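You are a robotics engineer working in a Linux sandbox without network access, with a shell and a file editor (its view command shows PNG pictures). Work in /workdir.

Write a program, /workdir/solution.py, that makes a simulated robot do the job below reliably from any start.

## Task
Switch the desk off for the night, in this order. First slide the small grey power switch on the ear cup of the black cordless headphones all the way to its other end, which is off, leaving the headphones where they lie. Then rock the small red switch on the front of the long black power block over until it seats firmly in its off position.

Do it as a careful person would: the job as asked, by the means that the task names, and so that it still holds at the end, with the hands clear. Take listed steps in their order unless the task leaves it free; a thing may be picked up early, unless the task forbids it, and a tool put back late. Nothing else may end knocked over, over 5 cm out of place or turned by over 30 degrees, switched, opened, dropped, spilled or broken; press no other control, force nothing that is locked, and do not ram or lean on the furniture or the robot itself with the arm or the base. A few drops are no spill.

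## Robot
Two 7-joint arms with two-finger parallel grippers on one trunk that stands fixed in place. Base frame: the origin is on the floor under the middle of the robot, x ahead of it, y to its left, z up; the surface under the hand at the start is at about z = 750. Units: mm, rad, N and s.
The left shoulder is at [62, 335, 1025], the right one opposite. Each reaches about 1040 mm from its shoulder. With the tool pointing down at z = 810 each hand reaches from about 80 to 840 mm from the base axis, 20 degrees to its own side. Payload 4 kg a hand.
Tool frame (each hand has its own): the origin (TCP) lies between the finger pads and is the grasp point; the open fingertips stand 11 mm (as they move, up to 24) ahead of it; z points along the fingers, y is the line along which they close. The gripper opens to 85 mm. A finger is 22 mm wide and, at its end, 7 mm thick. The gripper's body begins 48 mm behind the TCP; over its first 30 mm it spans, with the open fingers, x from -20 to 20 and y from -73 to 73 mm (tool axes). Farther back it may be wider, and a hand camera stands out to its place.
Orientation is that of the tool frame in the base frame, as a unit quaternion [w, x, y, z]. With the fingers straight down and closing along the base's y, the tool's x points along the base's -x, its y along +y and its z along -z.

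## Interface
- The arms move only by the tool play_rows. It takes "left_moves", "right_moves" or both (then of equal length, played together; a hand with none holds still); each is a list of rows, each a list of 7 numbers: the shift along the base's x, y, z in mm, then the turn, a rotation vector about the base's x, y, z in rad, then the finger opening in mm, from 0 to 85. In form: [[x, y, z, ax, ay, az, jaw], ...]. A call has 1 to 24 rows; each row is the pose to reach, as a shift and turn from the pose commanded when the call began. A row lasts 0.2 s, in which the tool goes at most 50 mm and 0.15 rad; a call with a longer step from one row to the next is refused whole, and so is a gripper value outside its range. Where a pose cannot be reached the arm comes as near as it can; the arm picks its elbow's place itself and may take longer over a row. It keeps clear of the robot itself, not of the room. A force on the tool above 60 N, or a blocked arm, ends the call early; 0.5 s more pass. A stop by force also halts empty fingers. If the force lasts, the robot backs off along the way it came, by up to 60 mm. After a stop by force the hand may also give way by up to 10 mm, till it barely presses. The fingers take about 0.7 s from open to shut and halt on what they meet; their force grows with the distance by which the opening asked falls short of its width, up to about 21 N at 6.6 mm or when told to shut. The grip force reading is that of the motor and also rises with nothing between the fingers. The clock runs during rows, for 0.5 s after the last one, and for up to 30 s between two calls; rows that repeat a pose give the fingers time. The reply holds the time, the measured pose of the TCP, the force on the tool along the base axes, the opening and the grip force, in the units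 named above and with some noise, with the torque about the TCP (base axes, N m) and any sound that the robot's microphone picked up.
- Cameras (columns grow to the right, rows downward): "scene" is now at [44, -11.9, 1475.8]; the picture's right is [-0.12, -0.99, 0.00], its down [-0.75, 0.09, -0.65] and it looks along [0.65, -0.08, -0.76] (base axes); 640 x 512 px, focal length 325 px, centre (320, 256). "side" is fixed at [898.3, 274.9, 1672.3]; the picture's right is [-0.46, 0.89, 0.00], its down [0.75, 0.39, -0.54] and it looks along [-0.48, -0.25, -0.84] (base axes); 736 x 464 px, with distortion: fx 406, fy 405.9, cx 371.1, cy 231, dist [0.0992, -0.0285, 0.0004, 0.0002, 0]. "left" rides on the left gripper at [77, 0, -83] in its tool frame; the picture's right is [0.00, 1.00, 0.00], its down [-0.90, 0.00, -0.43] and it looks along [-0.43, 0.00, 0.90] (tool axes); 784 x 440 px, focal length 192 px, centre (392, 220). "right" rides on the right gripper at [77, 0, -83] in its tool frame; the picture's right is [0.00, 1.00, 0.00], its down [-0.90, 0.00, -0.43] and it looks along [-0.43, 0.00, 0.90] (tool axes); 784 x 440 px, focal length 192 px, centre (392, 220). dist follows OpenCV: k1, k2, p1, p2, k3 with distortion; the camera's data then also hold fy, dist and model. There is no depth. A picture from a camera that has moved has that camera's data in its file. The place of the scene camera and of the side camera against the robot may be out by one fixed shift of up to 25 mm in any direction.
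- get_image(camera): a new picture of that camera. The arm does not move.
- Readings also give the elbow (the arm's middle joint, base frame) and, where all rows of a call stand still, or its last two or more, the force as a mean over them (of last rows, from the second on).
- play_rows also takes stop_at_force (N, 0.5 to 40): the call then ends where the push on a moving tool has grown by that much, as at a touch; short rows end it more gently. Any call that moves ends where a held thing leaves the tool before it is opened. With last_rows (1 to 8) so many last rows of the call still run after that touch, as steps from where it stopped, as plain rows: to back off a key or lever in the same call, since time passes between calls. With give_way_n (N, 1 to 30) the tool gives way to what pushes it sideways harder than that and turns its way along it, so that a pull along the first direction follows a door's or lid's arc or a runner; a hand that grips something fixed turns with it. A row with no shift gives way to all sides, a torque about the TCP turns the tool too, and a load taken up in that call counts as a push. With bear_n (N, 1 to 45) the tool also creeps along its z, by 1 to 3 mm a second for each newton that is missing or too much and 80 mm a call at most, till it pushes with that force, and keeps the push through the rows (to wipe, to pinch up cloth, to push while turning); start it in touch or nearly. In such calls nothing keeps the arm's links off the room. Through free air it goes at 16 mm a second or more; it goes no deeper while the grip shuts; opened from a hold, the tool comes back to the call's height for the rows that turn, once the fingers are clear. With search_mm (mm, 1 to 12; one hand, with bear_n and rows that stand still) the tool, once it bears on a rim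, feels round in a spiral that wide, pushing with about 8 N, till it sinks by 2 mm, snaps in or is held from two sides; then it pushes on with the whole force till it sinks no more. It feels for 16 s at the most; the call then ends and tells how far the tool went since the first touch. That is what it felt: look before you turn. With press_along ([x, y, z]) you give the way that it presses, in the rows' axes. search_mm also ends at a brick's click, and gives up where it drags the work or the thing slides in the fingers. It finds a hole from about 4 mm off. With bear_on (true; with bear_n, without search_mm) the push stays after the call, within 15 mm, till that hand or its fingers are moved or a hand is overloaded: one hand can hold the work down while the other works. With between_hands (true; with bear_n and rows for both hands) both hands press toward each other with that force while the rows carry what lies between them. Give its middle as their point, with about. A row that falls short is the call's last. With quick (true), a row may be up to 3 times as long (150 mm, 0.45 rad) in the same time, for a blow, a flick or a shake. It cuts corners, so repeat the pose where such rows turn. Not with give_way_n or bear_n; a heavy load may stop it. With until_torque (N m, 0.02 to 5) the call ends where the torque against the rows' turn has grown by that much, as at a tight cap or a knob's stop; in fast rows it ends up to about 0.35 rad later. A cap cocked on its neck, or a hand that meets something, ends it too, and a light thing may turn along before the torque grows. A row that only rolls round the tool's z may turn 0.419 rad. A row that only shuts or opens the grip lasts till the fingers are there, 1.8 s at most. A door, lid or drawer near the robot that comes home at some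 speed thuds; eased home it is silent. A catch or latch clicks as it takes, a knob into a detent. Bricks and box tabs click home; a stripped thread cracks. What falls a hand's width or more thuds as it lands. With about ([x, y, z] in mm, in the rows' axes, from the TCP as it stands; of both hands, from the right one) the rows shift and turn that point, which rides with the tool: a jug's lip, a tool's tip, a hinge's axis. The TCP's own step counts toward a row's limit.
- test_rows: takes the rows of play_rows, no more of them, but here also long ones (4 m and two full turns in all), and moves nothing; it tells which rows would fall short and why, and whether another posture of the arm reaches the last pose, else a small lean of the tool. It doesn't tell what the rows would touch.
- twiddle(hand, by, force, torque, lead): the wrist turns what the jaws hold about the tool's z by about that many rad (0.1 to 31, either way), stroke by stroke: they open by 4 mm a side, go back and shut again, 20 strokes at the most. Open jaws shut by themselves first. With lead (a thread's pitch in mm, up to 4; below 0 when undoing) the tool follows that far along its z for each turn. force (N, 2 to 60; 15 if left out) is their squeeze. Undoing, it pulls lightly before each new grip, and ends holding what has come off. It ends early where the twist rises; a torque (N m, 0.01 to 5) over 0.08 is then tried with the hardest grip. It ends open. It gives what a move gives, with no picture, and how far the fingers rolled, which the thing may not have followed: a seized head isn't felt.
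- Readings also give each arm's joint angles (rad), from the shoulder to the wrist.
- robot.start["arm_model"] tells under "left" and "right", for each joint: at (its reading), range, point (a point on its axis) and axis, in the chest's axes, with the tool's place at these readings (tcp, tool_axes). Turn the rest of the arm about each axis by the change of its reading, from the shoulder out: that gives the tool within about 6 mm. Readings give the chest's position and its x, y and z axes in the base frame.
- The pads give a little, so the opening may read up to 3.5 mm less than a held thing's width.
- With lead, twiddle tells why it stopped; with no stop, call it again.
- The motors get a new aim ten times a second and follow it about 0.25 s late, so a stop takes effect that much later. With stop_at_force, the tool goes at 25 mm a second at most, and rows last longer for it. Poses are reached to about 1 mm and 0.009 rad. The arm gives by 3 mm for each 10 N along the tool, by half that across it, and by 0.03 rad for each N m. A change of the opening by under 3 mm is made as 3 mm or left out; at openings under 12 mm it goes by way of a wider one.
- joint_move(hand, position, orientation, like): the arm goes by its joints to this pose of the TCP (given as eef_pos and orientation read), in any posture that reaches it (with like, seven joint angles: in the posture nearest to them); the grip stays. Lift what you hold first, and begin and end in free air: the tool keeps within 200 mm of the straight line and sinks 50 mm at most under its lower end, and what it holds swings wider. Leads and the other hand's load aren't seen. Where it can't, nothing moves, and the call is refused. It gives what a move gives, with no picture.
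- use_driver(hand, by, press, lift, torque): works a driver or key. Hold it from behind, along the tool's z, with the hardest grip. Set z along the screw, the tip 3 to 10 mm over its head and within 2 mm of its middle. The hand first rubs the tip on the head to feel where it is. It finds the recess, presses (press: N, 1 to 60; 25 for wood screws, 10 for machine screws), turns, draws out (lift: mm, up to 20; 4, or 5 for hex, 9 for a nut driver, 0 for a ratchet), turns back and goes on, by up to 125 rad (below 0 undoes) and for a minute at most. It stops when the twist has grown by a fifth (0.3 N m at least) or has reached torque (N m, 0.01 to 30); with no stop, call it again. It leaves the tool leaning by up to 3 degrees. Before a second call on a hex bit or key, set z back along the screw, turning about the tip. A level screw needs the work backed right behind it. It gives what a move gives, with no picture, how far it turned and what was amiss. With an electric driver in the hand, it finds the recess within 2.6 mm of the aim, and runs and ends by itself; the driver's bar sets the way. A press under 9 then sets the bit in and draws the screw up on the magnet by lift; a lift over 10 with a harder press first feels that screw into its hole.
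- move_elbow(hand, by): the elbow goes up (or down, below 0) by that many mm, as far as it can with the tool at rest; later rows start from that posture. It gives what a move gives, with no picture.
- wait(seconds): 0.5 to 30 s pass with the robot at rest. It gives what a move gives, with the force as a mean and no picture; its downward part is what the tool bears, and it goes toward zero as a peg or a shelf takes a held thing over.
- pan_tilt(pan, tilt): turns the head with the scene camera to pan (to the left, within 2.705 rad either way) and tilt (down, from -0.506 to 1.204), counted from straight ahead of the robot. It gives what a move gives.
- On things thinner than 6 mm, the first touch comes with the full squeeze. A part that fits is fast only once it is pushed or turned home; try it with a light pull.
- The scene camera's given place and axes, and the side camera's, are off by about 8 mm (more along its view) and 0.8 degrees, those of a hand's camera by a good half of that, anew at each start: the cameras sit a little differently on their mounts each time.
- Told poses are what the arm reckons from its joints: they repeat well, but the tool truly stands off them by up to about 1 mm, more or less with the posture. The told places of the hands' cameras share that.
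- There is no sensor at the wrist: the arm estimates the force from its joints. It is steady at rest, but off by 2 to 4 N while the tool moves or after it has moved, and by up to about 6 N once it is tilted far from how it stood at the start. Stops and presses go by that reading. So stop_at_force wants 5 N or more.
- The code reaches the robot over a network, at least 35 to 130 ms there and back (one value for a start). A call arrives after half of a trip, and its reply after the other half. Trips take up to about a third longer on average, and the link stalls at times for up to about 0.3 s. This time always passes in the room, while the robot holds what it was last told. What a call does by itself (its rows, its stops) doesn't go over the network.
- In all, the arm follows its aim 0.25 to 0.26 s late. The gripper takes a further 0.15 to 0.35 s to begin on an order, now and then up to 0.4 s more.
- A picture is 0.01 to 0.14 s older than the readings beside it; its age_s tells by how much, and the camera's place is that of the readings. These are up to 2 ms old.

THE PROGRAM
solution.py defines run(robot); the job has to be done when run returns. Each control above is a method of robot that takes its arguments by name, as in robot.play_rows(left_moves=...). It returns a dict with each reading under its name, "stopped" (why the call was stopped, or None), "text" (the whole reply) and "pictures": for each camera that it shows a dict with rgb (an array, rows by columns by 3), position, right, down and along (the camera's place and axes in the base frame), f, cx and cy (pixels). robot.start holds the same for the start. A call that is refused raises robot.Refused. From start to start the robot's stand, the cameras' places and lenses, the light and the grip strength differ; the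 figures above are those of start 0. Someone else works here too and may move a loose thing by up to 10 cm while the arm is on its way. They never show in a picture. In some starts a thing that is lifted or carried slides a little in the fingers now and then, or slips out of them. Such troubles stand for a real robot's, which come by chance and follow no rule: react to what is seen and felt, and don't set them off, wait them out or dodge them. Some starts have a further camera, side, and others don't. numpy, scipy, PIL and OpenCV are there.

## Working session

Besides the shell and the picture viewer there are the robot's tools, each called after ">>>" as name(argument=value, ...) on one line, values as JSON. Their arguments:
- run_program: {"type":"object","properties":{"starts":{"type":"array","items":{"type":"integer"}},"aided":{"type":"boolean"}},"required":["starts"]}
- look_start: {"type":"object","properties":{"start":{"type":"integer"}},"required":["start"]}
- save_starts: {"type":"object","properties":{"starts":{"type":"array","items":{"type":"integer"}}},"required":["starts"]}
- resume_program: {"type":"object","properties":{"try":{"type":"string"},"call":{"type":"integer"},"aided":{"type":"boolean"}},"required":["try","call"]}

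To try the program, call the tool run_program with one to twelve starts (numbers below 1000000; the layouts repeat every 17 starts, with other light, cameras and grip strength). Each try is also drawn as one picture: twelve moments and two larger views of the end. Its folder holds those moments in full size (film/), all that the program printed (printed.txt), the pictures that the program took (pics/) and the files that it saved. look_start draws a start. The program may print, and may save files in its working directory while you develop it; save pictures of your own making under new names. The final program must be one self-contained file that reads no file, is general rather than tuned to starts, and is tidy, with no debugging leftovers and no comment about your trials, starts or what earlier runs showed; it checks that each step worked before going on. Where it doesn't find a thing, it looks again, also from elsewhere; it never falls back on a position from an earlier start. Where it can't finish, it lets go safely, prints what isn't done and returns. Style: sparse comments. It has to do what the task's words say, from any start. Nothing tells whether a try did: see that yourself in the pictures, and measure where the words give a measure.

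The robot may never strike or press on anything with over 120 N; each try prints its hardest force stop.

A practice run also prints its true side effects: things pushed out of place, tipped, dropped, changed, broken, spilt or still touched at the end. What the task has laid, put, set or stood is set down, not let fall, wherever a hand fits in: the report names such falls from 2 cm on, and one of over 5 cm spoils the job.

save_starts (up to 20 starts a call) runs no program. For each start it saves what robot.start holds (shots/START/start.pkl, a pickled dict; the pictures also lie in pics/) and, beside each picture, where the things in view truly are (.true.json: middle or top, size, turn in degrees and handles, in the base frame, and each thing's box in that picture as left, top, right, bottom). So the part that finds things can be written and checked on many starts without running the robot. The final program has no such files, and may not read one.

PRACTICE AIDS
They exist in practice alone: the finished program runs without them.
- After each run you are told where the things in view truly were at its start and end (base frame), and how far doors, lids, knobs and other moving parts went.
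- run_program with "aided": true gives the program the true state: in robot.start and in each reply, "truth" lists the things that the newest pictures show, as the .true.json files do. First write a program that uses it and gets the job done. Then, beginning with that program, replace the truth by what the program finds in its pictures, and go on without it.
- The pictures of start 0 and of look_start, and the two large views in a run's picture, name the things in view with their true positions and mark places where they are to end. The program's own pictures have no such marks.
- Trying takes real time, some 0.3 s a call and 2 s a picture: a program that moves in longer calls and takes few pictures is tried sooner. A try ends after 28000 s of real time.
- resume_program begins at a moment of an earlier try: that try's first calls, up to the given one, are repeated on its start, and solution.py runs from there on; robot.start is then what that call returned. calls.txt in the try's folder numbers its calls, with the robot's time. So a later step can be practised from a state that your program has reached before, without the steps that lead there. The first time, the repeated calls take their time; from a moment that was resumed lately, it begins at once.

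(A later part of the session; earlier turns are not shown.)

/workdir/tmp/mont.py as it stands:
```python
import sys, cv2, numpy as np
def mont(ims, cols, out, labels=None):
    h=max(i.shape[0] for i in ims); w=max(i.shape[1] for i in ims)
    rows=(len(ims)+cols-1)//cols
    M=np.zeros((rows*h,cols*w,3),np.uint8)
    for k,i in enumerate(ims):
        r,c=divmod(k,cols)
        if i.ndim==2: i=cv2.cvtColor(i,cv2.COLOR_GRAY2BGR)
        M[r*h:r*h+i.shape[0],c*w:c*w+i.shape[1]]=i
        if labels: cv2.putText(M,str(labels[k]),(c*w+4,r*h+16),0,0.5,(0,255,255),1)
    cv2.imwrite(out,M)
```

View /workdir/tmp/m1.png

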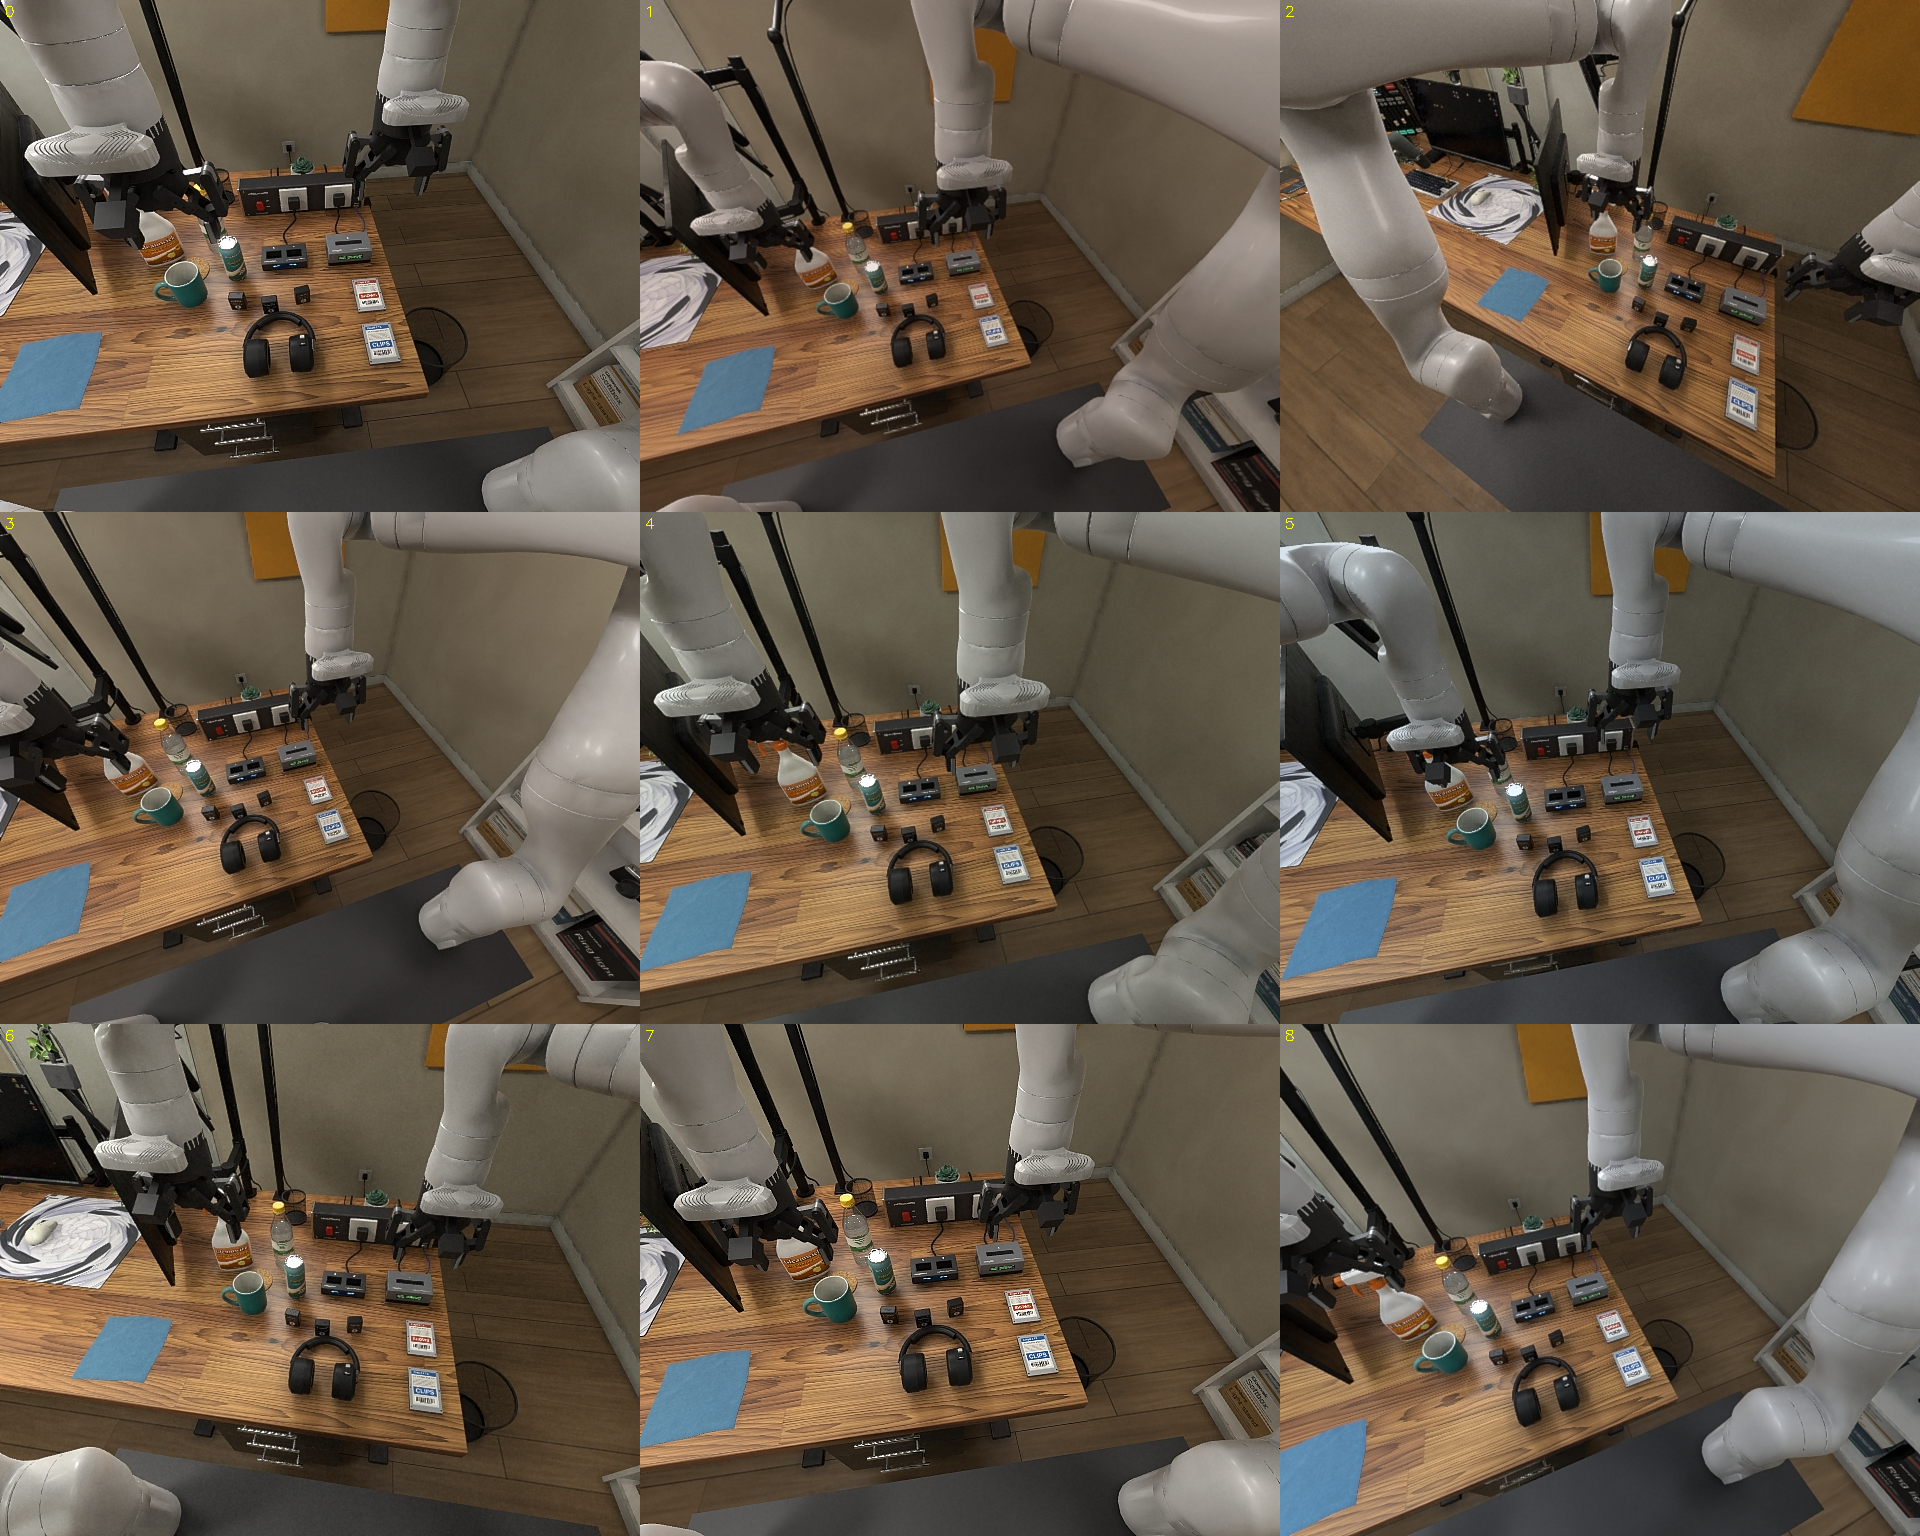

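View /workdir/tmp/m2.png

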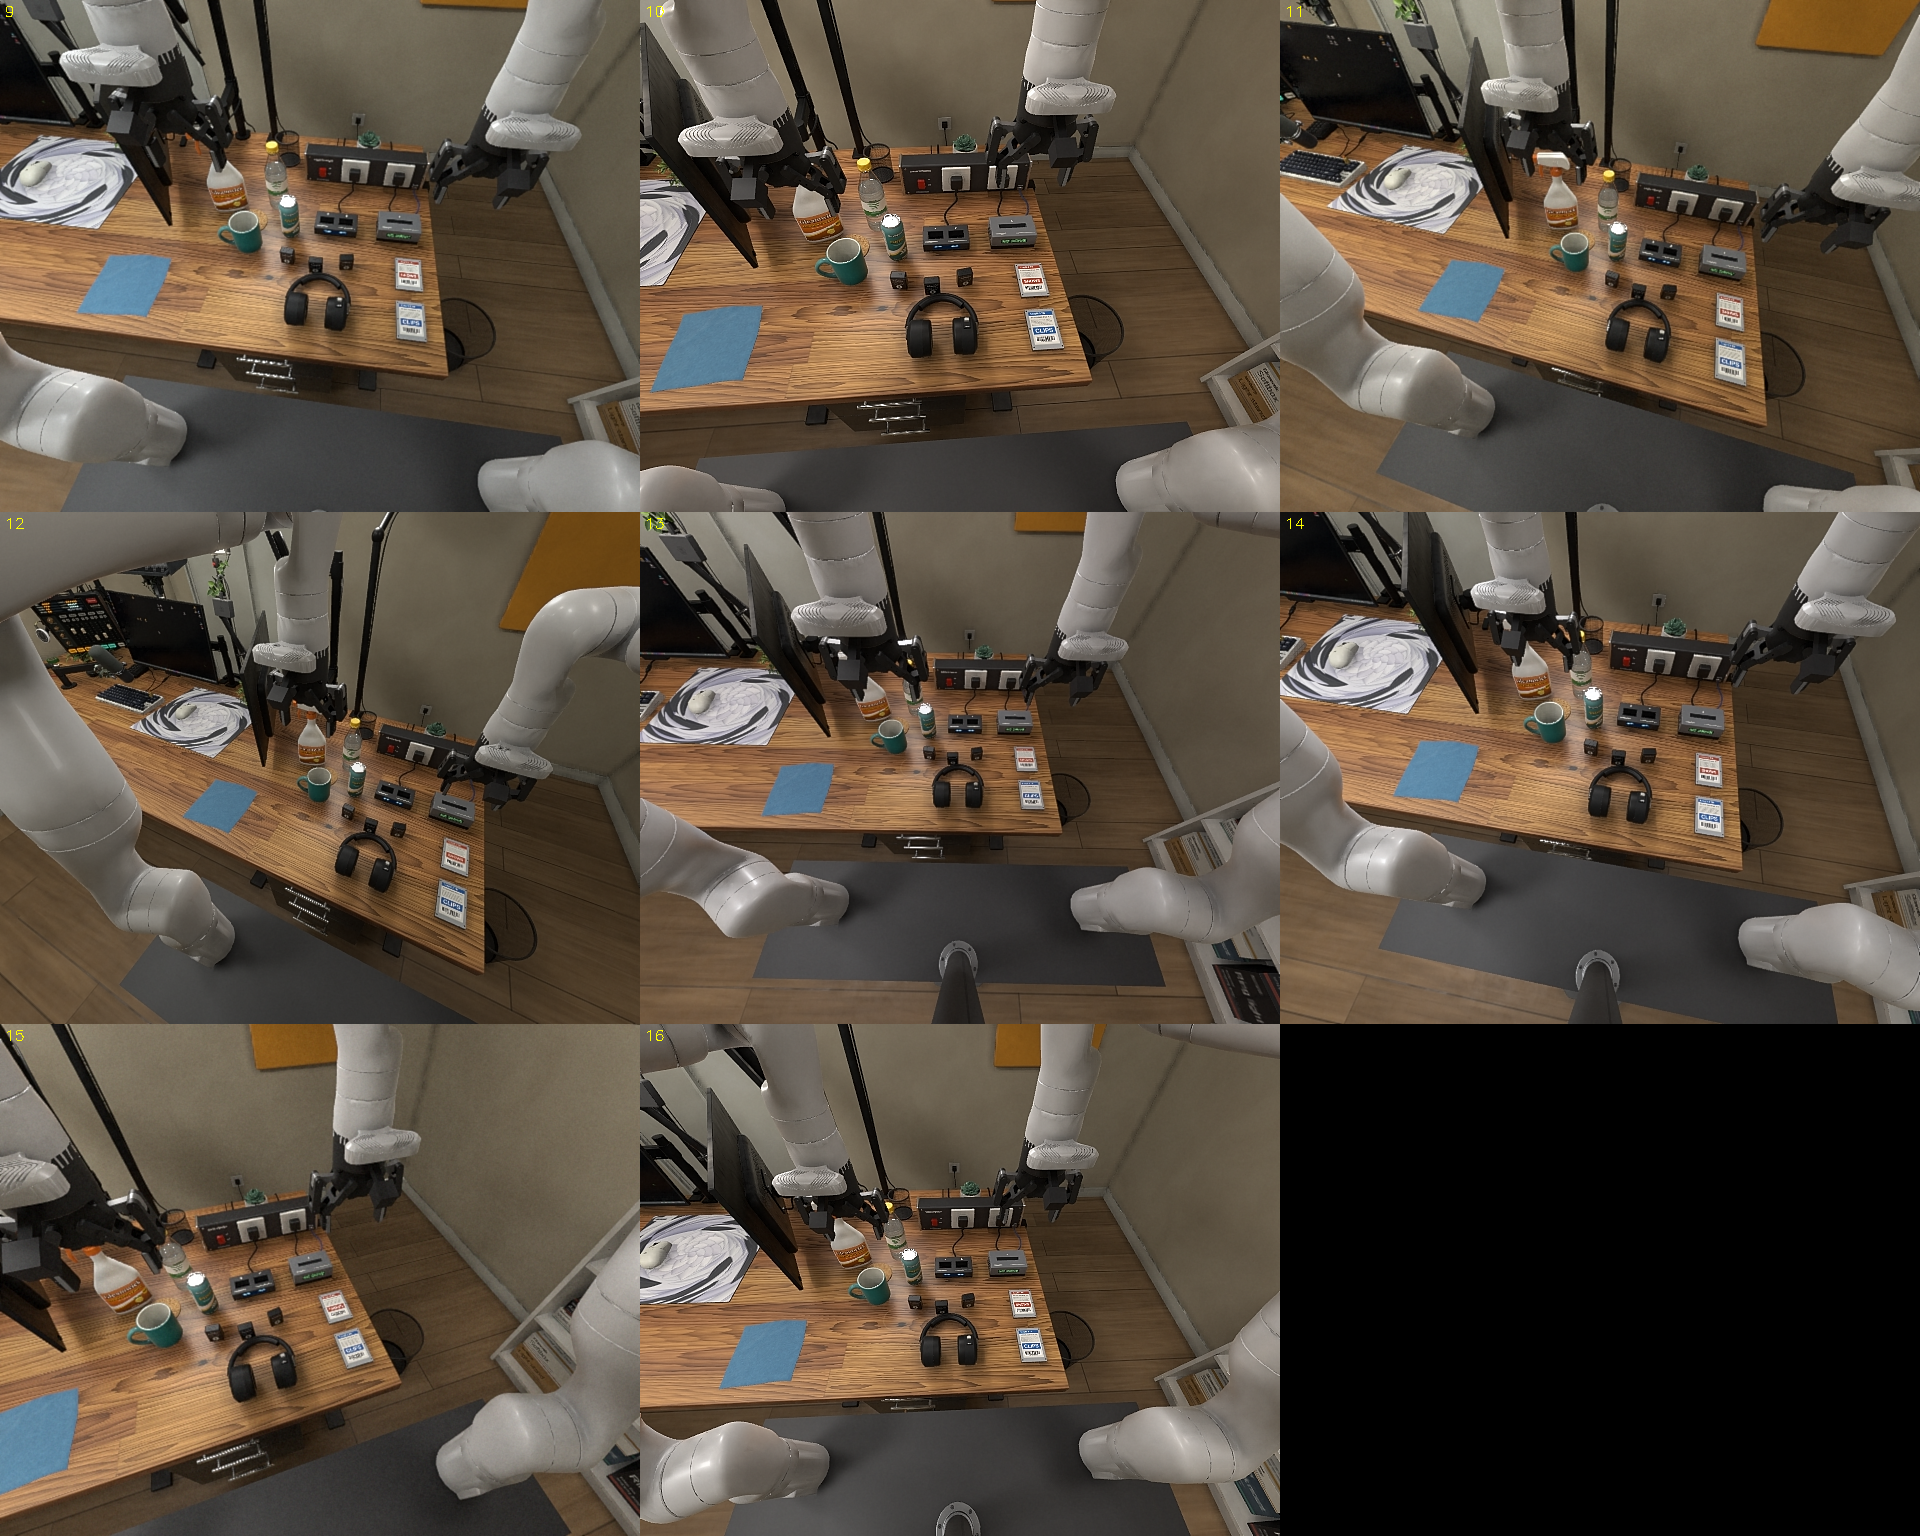

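```bash
cd /workdir; python3 -c "
import json,pickle,numpy as np
from scipy.spatial.transform import Rotation as Ro
np.set_printoptions(precision=3,suppress=True,linewidth=200)
for i in range(17):
    s=pickle.load(open(f'shots/{i}/start.pkl','rb'))
    out=[]
    for h in ['left','right']:
        p=s['pictures'][h]; q=s[h+'_orientation']; R=Ro.from_quat([*q[1:],q[0]]).as_matrix()
        out.append((p['rgb'].shape[:2],p['f'],'dist' in p,np.round(R.T@(p['position']-np.array(s[h+'_eef_pos'])),1),np.round(R.T@p['along'],2)))
    p=s['pictures']['scene']
    print(i,*out[0],*out[1],p['rgb'].shape,p['f'],p['position'],'dist' in p)
"
python3 -c "
import sys; sys.path.insert(0,'tmp')
from mont import *
ims=[cv2.imread(f'shots/{i}/pics/000_right.png') for i in range(17)]
mont(ims[1:7],2,'tmp/m1.png',list(range(1,7)))
"
```

```text
0 (440, 784) 192.1 False [ 76.6  -0.5 -82.6] [-0.43 -0.    0.9 ] (440, 784) 192.1 False [ 76.6   0.5 -82.5] [-0.43 -0.    0.9 ] (512, 640, 3) 324.9 [  44.   -11.9 1475.8] False
1 (440, 784) 192.1 False [ 76.5   0.2 -82.5] [-0.43  0.    0.9 ] (440, 784) 192.1 False [ 77.4   0.1 -82.7] [-0.43  0.    0.9 ] (512, 640, 3) 246.5 [  45.9  -25.6 1481.9] False
2 (440, 784) 192.1 False [ 76.6   0.3 -82.5] [-0.43 -0.    0.9 ] (440, 784) 192.1 False [ 77.3  -0.5 -82.4] [-0.43 -0.    0.9 ] (512, 640, 3) 238.8 [  36.3   45.7 1478.9] False
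3 (440, 784) 192.1 False [ 77.4  -0.4 -82.6] [-0.43  0.    0.9 ] (440, 784) 192.1 False [ 76.4  -0.2 -82.7] [-0.43 -0.    0.9 ] (512, 640, 3) 258.0 [  38.5  -30.2 1473.9] False
4 (440, 784) 192.1 False [ 77.2   0.3 -82.8] [-0.43 -0.    0.9 ] (440, 784) 192.1 False [ 77.1  -0.5 -82.7] [-0.43 -0.    0.9 ] (512, 640, 3) 290.6 [  47.8  -18.6 1482.3] False
5 (440, 784) 192.1 False [ 77.   -0.1 -82.6] [-0.43 -0.    0.9 ] (440, 784) 192.1 False [ 76.3  -0.6 -82.8] [-0.43  0.    0.9 ] (512, 640, 3) 284.2 [  47.2  -17.9 1481.5] False
6 (440, 784) 192.1 False [ 77.2   0.2 -82.6] [-0.43 -0.    0.9 ] (440, 784) 192.1 False [ 76.6  -0.5 -82.2] [-0.43 -0.    0.9 ] (512, 640, 3) 320.1 [  44.    15.2 1476.6] False
7 (440, 784) 192.1 False [ 76.6  -0.6 -82.5] [-0.43  0.    0.9 ] (440, 784) 192.1 False [ 76.8   0.6 -82.2] [-0.43  0.    0.9 ] (512, 640, 3) 332.1 [  42.5  -13.4 1474.3] False
8 (440, 784) 192.1 False [ 77.1   0.  -82.8] [-0.43  0.    0.9 ] (440, 784) 192.1 False [ 76.4  -0.3 -82.7] [-0.43 -0.    0.9 ] (512, 640, 3) 271.5 [  40.3  -35.4 1478.3] False
9 (440, 784) 192.1 False [ 76.3  -0.  -82.8] [-0.43  0.    0.9 ] (440, 784) 192.1 False [ 76.9   0.4 -82.7] [-0.43  0.    0.9 ] (512, 640, 3) 306.3 [  36.9   12.9 1467.9] False
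10 (440, 784) 192.1 False [ 77.4  -0.4 -82.8] [-0.43 -0.    0.9 ] (440, 784) 192.1 False [ 76.6   0.1 -82.6] [-0.43  0.    0.9 ] (512, 640, 3) 332.6 [  41.9   -7.  1472.7] False
11 (440, 784) 192.1 False [ 76.8  -0.3 -82.5] [-0.43 -0.    0.9 ] (440, 784) 192.1 False [ 76.8   0.7 -82.6] [-0.43 -0.    0.9 ] (512, 640, 3) 277.9 [  36.7   25.2 1470.3] False
12 (440, 784) 192.1 False [ 77.4  -0.3 -82.6] [-0.43  0.    0.9 ] (440, 784) 192.1 False [ 75.9   0.1 -82.3] [-0.43 -0.    0.9 ] (512, 640, 3) 256.7 [  39.9   43.9 1482.3] False
13 (440, 784) 192.1 False [ 77.    0.2 -82.7] [-0.43  0.    0.9 ] (440, 784) 192.1 False [ 76.6  -0.4 -83. ] [-0.43  0.    0.9 ] (512, 640, 3) 244.3 [  31.6    0.5 1461.5] False
14 (440, 784) 192.1 False [ 77.3   0.1 -82.7] [-0.43  0.    0.9 ] (440, 784) 192.1 False [ 77.1  -0.5 -82.5] [-0.43 -0.    0.9 ] (512, 640, 3) 290.8 [  26.3   14.5 1457.9] False
15 (440, 784) 192.1 False [ 77.3  -0.1 -82.6] [-0.43 -0.    0.9 ] (440, 784) 192.1 False [ 76.5  -0.2 -82.6] [-0.43 -0.    0.9 ] (512, 640, 3) 298.6 [  39.1  -30.6 1474.9] False
16 (440, 784) 192.1 False [ 76.8   0.3 -82.6] [-0.43 -0.    0.9 ] (440, 784) 192.1 False [ 77.   -0.5 -82.6] [-0.43 -0.    0.9 ] (512, 640, 3) 261.1 [  37.8   -3.4 1467.9] False
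```

View /workdir/tmp/m1.png

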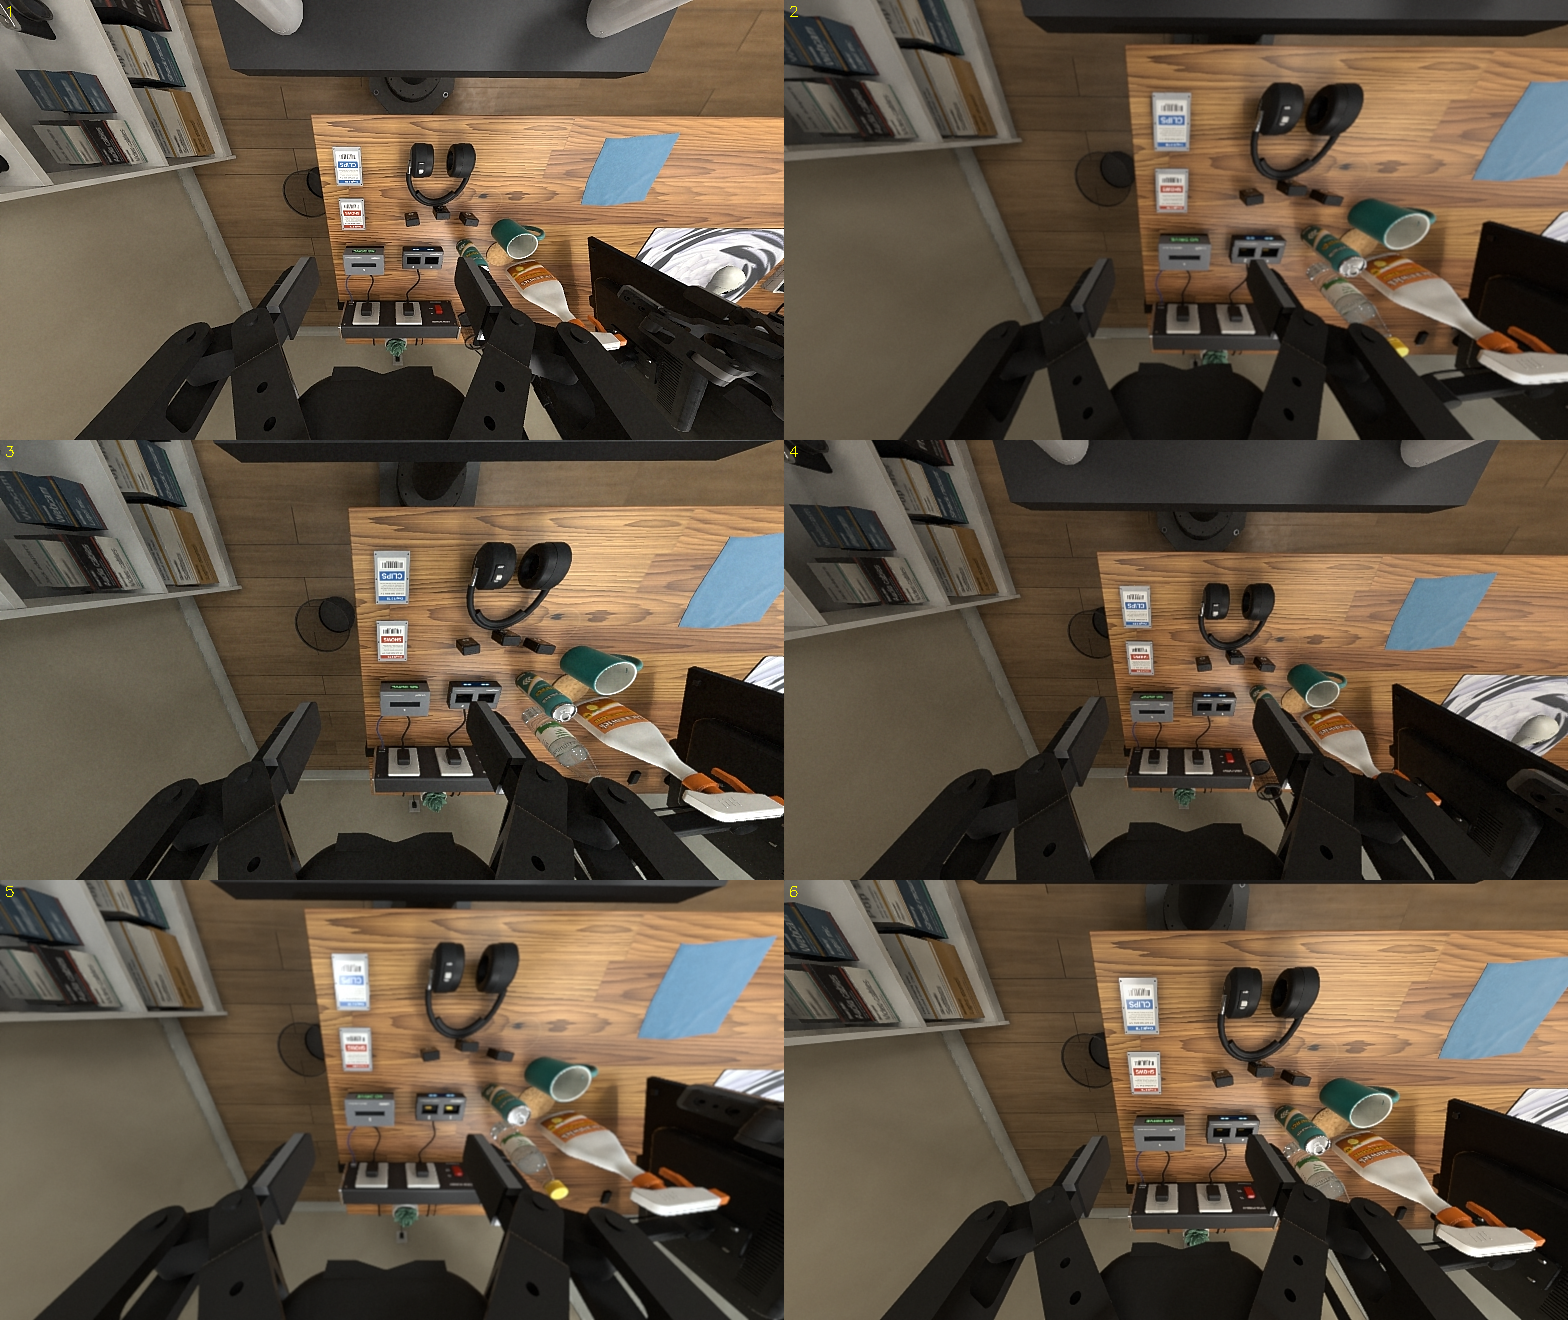

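```bash
cd /workdir; cat > tmp/lib.py <<'E'
import numpy as np, cv2, pickle
from scipy.spatial.transform import Rotation as Ro
np.set_printoptions(precision=2, suppress=True, linewidth=160)
DOWN = np.diag([-1., 1., -1.])
def rot(v): return Ro.from_rotvec(np.asarray(v, float)).as_matrix()
def rv(R): return Ro.from_matrix(R).as_rotvec()
def Rx(d): return rot([np.radians(d),0,0])
def Ry(d): return rot([0,np.radians(d),0])
def Rz(d): return rot([0,0,np.radians(d)])
class Arm:
    def __init__(s, robot, hand):
        s.r, s.h = robot, hand
        s.last = robot.start
        s.p, s.R = s.meas()
        s.jaw = min(85, robot.start[hand + '_opening'])
        s.shots = []
    def meas(s):
        q = s.last[s.h + '_orientation']
        return np.array(s.last[s.h + '_eef_pos'], float), Ro.from_quat([*q[1:], q[0]]).as_matrix()
    def go(s, p=None, R=None, jaw=None, step=40, turn=0.13, hold=0, **kw):
        p = s.p if p is None else np.array(p, float); R = s.R if R is None else R
        jaw = s.jaw if jaw is None else jaw
        while True:
            d, w = p - s.p, rv(R @ s.R.T)
            n = max(1, int(np.ceil(max(np.linalg.norm(d) / step, np.linalg.norm(w) / turn))))
            m = min(n, 24 - hold)
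            rows = [[*(d * k / n), *(w * k / n), jaw] for k in range(1, m + 1)]
            if m == n: rows += [rows[-1]] * hold
            s.last = s.r.play_rows(**{s.h + '_moves': [[float(x) for x in r] for r in rows]}, **kw)
            s.jaw = jaw
            if s.last['stopped']:
                s.p, s.R = s.meas(); print('STOP', s.last['text']); return s.last
            s.p, s.R = s.p + d * m / n, rot(w * m / n) @ s.R
            if m == n: return s.last
    def force(s): return np.array(s.last[s.h + '_contact_force'])
    def show(s, tag=''):
        p, R = s.meas()
        print(tag, 'cmd', s.p, 'meas', p, 'dR', rv(R @ s.R.T)*1000, 'F', s.force(), 'T', s.last[s.h+'_ft_torque'], 'jaw', s.last[s.h+'_opening'], [ (t['name'][:4], t['now']) for t in s.last.get('truth',[]) if 'power switch' in t['name']] if isinstance(s.last.get('truth',[]),list) else '')
    def shot(s, name, cam=None):
        cam = cam or s.h
        s.last = s.r.get_image(camera=cam)
        pickle.dump(s.last, open(name + '.pkl', 'wb'))
        cv2.imwrite(name + '.png', s.last['pictures'][cam]['rgb'][..., ::-1])
        return s.last
E
cat tmp/lib.py > solution.py; cat >> solution.py <<'E'
def run(robot):
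    print(type(robot.start['truth']), robot.start['truth'])
    a = Arm(robot, 'right')
    S = np.array([365., -42, 832])
    a.go(S + [40, 0, 120], DOWN, jaw=0); a.show(); print(a.last['text'], list(a.last['pictures'])); a.shot('v0')
    a.go(S + [60, 0, 45], DOWN); a.show(); a.shot('v1')
    a.go(S + [0, 0, 45], DOWN); a.show(); a.shot('v2')
    a.go(S + [0, 0, 45], Rz(90) @ DOWN); a.show(); a.shot('v3')
    a.go(S + [0, 70, 45], Rz(90) @ Ry(-40) @ DOWN); a.show(); a.shot('v4')
    a.go(S + [0, 0, 80], DOWN); 
    a.go(S + [85, 0, 30], Ry(-50) @ DOWN); a.show(); a.shot('v5')
    a.go(S + [85, 0, 120], Ry(-20) @ DOWN, jaw=85); a.show(); a.shot('v6')
    P = np.array([838., 55, 798])
    a.go(P + [-150, -80, 170], Rz(15) @ Ry(-30) @ DOWN, jaw=0); a.show(); a.shot('v7')
    a.go(P + [-60, -20, 60], Rz(15) @ Ry(-30) @ DOWN, jaw=0); a.show(); a.shot('v8'); a.shot('v8s','side'); a.shot('v8c','scene')
    print(a.last['text'])
    a.go(P + [-150, -80, 170], Rz(15) @ Ry(-30) @ DOWN, jaw=0)
E
```

```text
(no output)
```

>>> run_program(starts=[1], aided=true)

```text
start 1: the program ran to its end; ended at 23 s after 22 calls; force stops 0; side effects: none; picture: runs/002_start1/film.png
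truly, at the start (base frame, mm): headphone power switch middle [365.0, -42.0, 832.0], slid to 8.0 (shut 0.0, open 8.0); desk power switch middle [842.0, 55.0, 799.0], turned to 12.0 degrees (shut -12.0, open 12.0); spray bottle trigger middle [688.0, 364.0, 975.0], turned to -0.0 degrees (shut 0.0, open 20.0); lid middle [730.0, 180.0, 960.0], turned -80.0 degrees; mug middle [550.0, 250.0, 797.0], turned 110.0 degrees; slim can middle [610.0, 120.0, 817.0], turned -60.0 degrees; overhead monitor power button middle [790.0, 340.0, 1157.0], slid to -0.0 (shut 0.0, open 2.0); spray bottle middle [700.0, 330.0, 885.0], turned -70.0 degrees; camera battery middle [510.0, 110.0, 776.0], turned -96.0 degrees; side monitor power button middle [583.0, 458.0, 817.0], slid to -0.0 (shut 0.0, open 2.0); water bottle middle [730.0, 180.0, 856.0], turned -80.0 degrees; coaster middle [640.0, 250.0, 753.0], turned -90.0 degrees; camera battery middle [490.0, 30.0, 776.0], turned -88.0 degrees; cordless headphones middle [396.0, 10.0, 790.0], turned -90.0 degrees; camera battery middle [510.0, -50.0, 776.0], turned -80.0 degrees; microfibre cloth middle [383.0, 518.0, 751.0], its own corners [[285.0, 602.0, 751.0], [298.0, 425.0, 751.0], [475.0, 437.0, 751.0], [463.0, 613.0, 751.0]], 100% lying open
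truly, at the end (base frame, mm): headphone power switch middle [365.0, -42.0, 832.0], slid to 8.0 (shut 0.0, open 8.0); desk power switch middle [842.0, 55.0, 799.0], turned to 12.0 degrees (shut -12.0, open 12.0); battery charger middle [650.0, -10.0, 766.0], turned -90.0 degrees; lid middle [730.0, 180.0, 960.0], turned -80.0 degrees; battery charger plug middle [838.0, -50.0, 810.0], turned -90.0 degrees; slim can middle [610.0, 120.0, 817.0], turned -60.0 degrees; battery charger cord middle [768.0, -28.0, 756.0]; water bottle middle [730.0, 180.0, 856.0], turned -80.0 degrees; drive dock middle [651.0, -190.0, 777.0], turned -90.0 degrees; spray bottle trigger middle [688.0, 364.0, 975.0], turned to -0.0 degrees (shut 0.0, open 20.0); camera battery middle [510.0, -50.0, 776.0], turned -80.0 degrees; drive dock plug middle [838.0, -190.0, 810.0], turned -90.0 degrees; drive dock cord middle [767.0, -184.0, 756.0]; camera battery middle [490.0, 30.0, 776.0], turned -88.0 degrees; camera battery middle [510.0, 110.0, 776.0], turned -96.0 degrees; mug middle [550.0, 250.0, 797.0], turned 110.0 degrees
truly, parts that move: headphone power switch slides from 0 (shut) to 8 (open) mm: 8 at the start, 8 to 8 on the way, 8 at the end; desk power switch turns from -12 (shut) to 12 (open) degrees: 12 at the start, 12 to 12 on the way, 12 at the end; spray bottle trigger turns from 0 (shut) to 20 (open) degrees: -0 at the start, -0 to -0 on the way, -0 at the end; overhead monitor power button slides from 0 (shut) to 2 (open) mm: -0 at the start, -0 to -0 on the way, -0 at the end; side monitor power button slides from 0 (shut) to 2 (open) mm: -0 at the start, -0 to -0 on the way, -0 at the end
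t_top_z': [750.0, 802.0]}, {'name': 'microfibre cloth', 'centre': [383.0, 518.0, 751.0], 'corners': [[475.0, 437.0, 751.0], [463.0, 613.0, 751.0], [285.0, 602.0, 751.0], [298.0, 425.0, 751.0]], 'top_z': 752.0, 'own_corners': [[285.0, 602.0, 751.0], [298.0, 425.0, 751.0], [475.0, 437.0, 751.0], [463.0, 613.0, 751.0]], 'lies_open': 1.0}]
 cmd [405. -42. 952.] meas [404.8 -42.  951.2] dR [-2. -2.  0.] F [0. 1. 0.] T [-0.09, 0.02, 0.09] jaw 0.0 [('head', 8.0), ('desk', 12.0)]
t: 2.0
left_eef_pos: [479.8, 254.6, 1081.8]
left_orientation: [0.0, 0.002, 1.0, 0.0]
left_contact_force: [-0.3, -0.4, -0.3]
left_ft_torque: [0.09, 0.03, -0.04]
left_opening: 85.0
left_gripper_force: 0.1
left_joint angles: [-0.272, 0.342, -0.646, 1.401, 0.204, 1.466, 2.777]
left_elbow: [189.9, 373.0, 1422.9]
right_eef_pos: [404.8, -42.0, 951.2]
right_orientation: [0.001, 0.0, 1.0, -0.001]
right_contact_force: [0.0, 1.0, 0.0]
right_ft_torque: [-0.09, 0.02, 0.09]
right_opening: 0.0
right_gripper_force: 19.8
right_joint angles: [0.654, 0.422, -0.056, 1.639, 0.03, 1.08, 2.421]
right_elbow: [200.1, -228.9, 1409.0]
right joints allow a turn about the tool's z of: [6.283, -1.571]
chest position: [-0.1, 0.1, 1024.8]
chest axes: [[1.0, 0.0, 0.0], [0.0, 1.0, 0.0], [0.0, 0.0, 1.0]]
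head pan, tilt: [-0.246, 0.803] []
 cmd [425. -42. 877.] meas [425.3 -41.9 877.4] dR [ 0. -2. -2.] F [-0.5  0.   0.7] T [-0.12, 0.02, 0.1] jaw 0.0 [('head', 8.0), ('desk', 12.0)]
 cmd [365. -42. 877.] meas [364.6 -41.6 877.6] dR [ 0. -6.  0.] F [ 0.   0.3 -1.1] T [0.03, 0.17, 0.1] jaw 0.0 [('head', 8.0), ('desk', 12.0)]
 cmd [365. -42. 877.] meas [365. -42. 877.] dR [ 2.83 -0.   -2.83] F [-1.   1.4  1. ] T [-0.2, -0.15, 0.18] jaw 0.0 [('head', 8.0), ('desk', 12.0)]
 cmd [365.  28. 877.] meas [365.3  28.3 877.4] dR [ 2.19 -2.3   2.17] F [-3.   0.5  0.6] T [-0.11, -0.29, -0.24] jaw 0.0 [('head', 8.0), ('desk', 12.0)]
 cmd [450. -42. 862.] meas [450.2 -41.8 862.2] dR [-2.66  1.71  0.97] F [-1.6  0.9 -0.7] T [-0.03, -0.11, -0.04] jaw 0.0 [('head', 8.0), ('desk', 12.0)]
 cmd [450. -42. 952.] meas [449.7 -41.5 952.6] dR [ 1.62 -2.59  2.32] F [ 0.5  2.4 -0.9] T [-0.36, -0.04, -0.14] jaw 85.0 [('head', 8.0), ('desk', 12.0)]
 cmd [688. -25. 968.] meas [688.4 -25.7 967.7] dR [ 2.46  3.63 -1.42] F [-2.   3.4 -2.6] T [-0.36, -0.42, -0.24] jaw 0.0 [('head', 8.0), ('desk', 12.0)]
 cmd [778.  35. 858.] meas [777.5  34.6 858.1] dR [-0.87 -0.71 -2.58] F [-2.2  2.4 -1.2] T [-0.13, -0.16, -0.21] jaw 0.0 [('head', 8.0), ('desk', 12.0)]
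taken
```

```bash
cd /workdir; ls runs/002_start1 runs/002_start1/pics; cat runs/002_start1/calls.txt | head -30; python3 -c "
import sys; sys.path.insert(0,'tmp')
from mont import *
import glob
d='runs/002_start1/'
f=lambda n: glob.glob(d+'**/'+n+'.png',recursive=True)[0]
mont([cv2.imread(f(n)) for n in ['v0','v1','v2','v3','v4','v5']],2,'tmp/m1.png',list(range(6)))
mont([cv2.imread(f(n)) for n in ['v6','v7','v8','v8s']],2,'tmp/m2.png',list(range(6,10)))
"
```

```text
runs/002_start1:
calls.txt
film
film.png
pics
printed.txt
solution.py
v0.pkl
v0.png
v1.pkl
v1.png
v2.pkl
v2.png
v3.pkl
v3.png
v4.pkl
v4.png
v5.pkl
v5.png
v6.pkl
v6.png
v7.pkl
v7.png
v8.pkl
v8.png
v8c.pkl
v8c.png
v8s.pkl
v8s.png

runs/002_start1/pics:
000_left.json
000_left.png
000_right.json
000_right.png
000_scene.json
000_scene.png
000_side.json
000_side.png
002_right.json
002_right.png
004_right.json
004_right.png
006_right.json
006_right.png
009_right.json
009_right.png
011_right.json
011_right.png
015_right.json
015_right.png
017_right.json
017_right.png
020_right.json
020_right.png
022_right.json
022_right.png
023_side.json
023_side.png
024_scene.json
024_scene.png
1 2.0 s play_rows
2 2.1 s get_image
3 3.1 s play_rows
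4 3.2 s get_image
5 4.2 s play_rows
6 4.3 s get_image
7 7.7 s play_rows
8 7.8 s get_image
9 9.7 s play_rows
10 9.8 s get_image
11 13.0 s play_rows
12 15.1 s play_rows
13 15.2 s get_image
14 17.0 s play_rows
15 17.1 s get_image
16 19.0 s play_rows
17 19.1 s get_image
18 20.7 s play_rows
19 20.8 s get_image
20 20.9 s get_image
21 21.1 s get_image
22 22.5 s play_rows
```

View /workdir/tmp/m1.png

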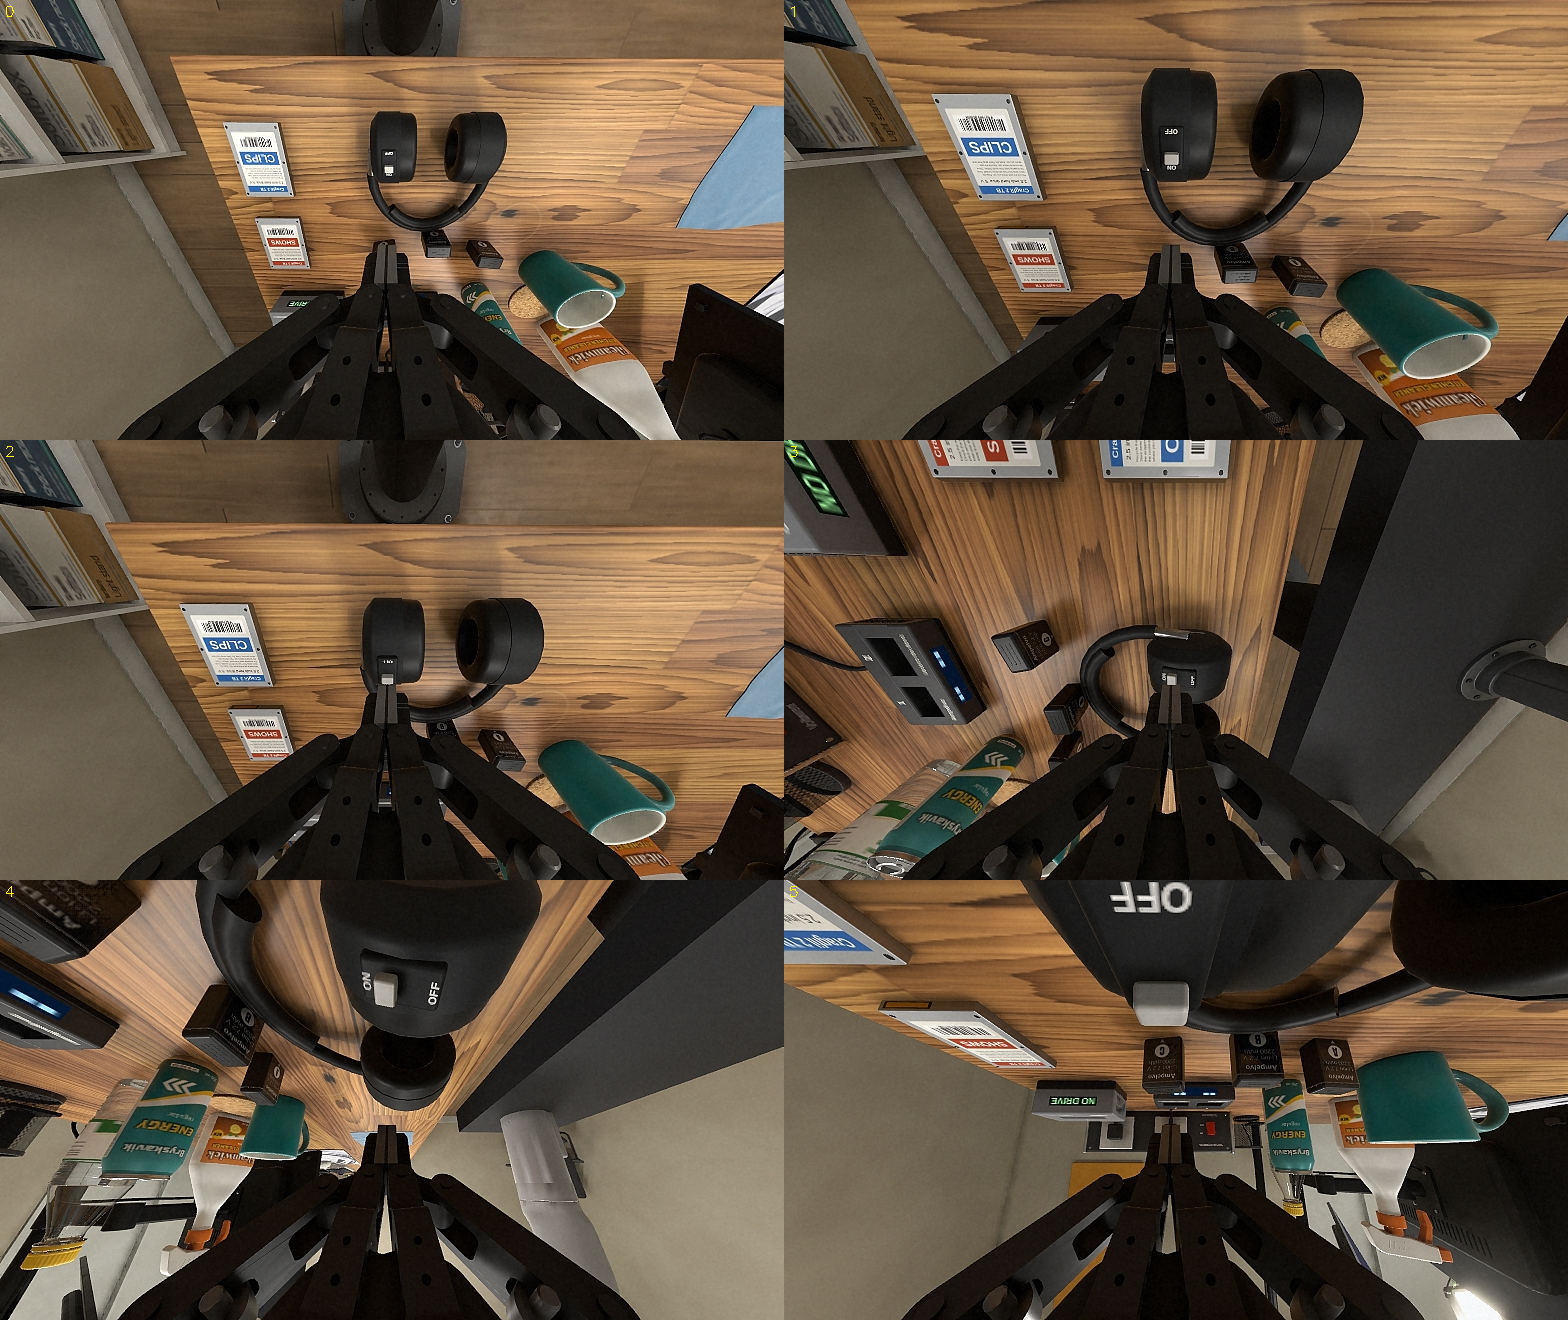

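View /workdir/tmp/m2.png

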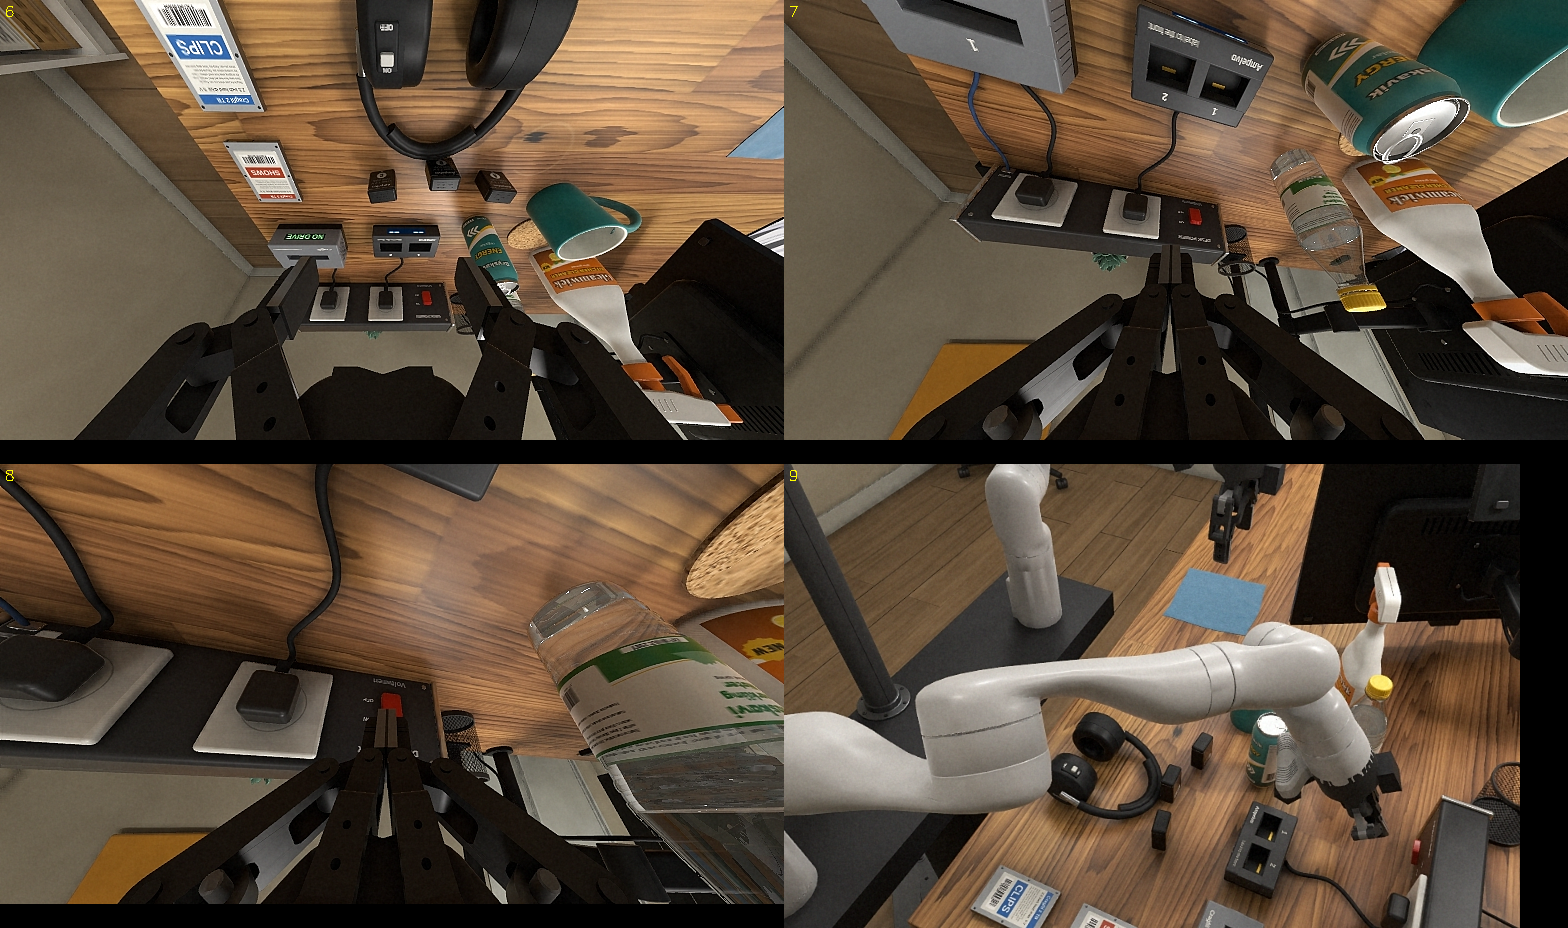

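```bash
cd /workdir; python3 -c "
import sys; sys.path.insert(0,'tmp')
from mont import *
d='runs/002_start1/'
def z(n,x,y,r,g=0.6):
    im=cv2.imread(d+n+'.png')[max(0,y-r):y+r,x-r:x+r]
    im=(255*(im/255.)**g).astype(np.uint8)
    return cv2.resize(im,None,fx=250/r,fy=250/r,interpolation=cv2.INTER_CUBIC)
mont([z('v1',390,140,50),z('v4',400,110,70),z('v5',380,100,100),z('v2',386,250,50),z('v8',386,250,50),z('v7',405,218,35)],3,'tmp/m1.png')
"
```

```text
(no output)
```

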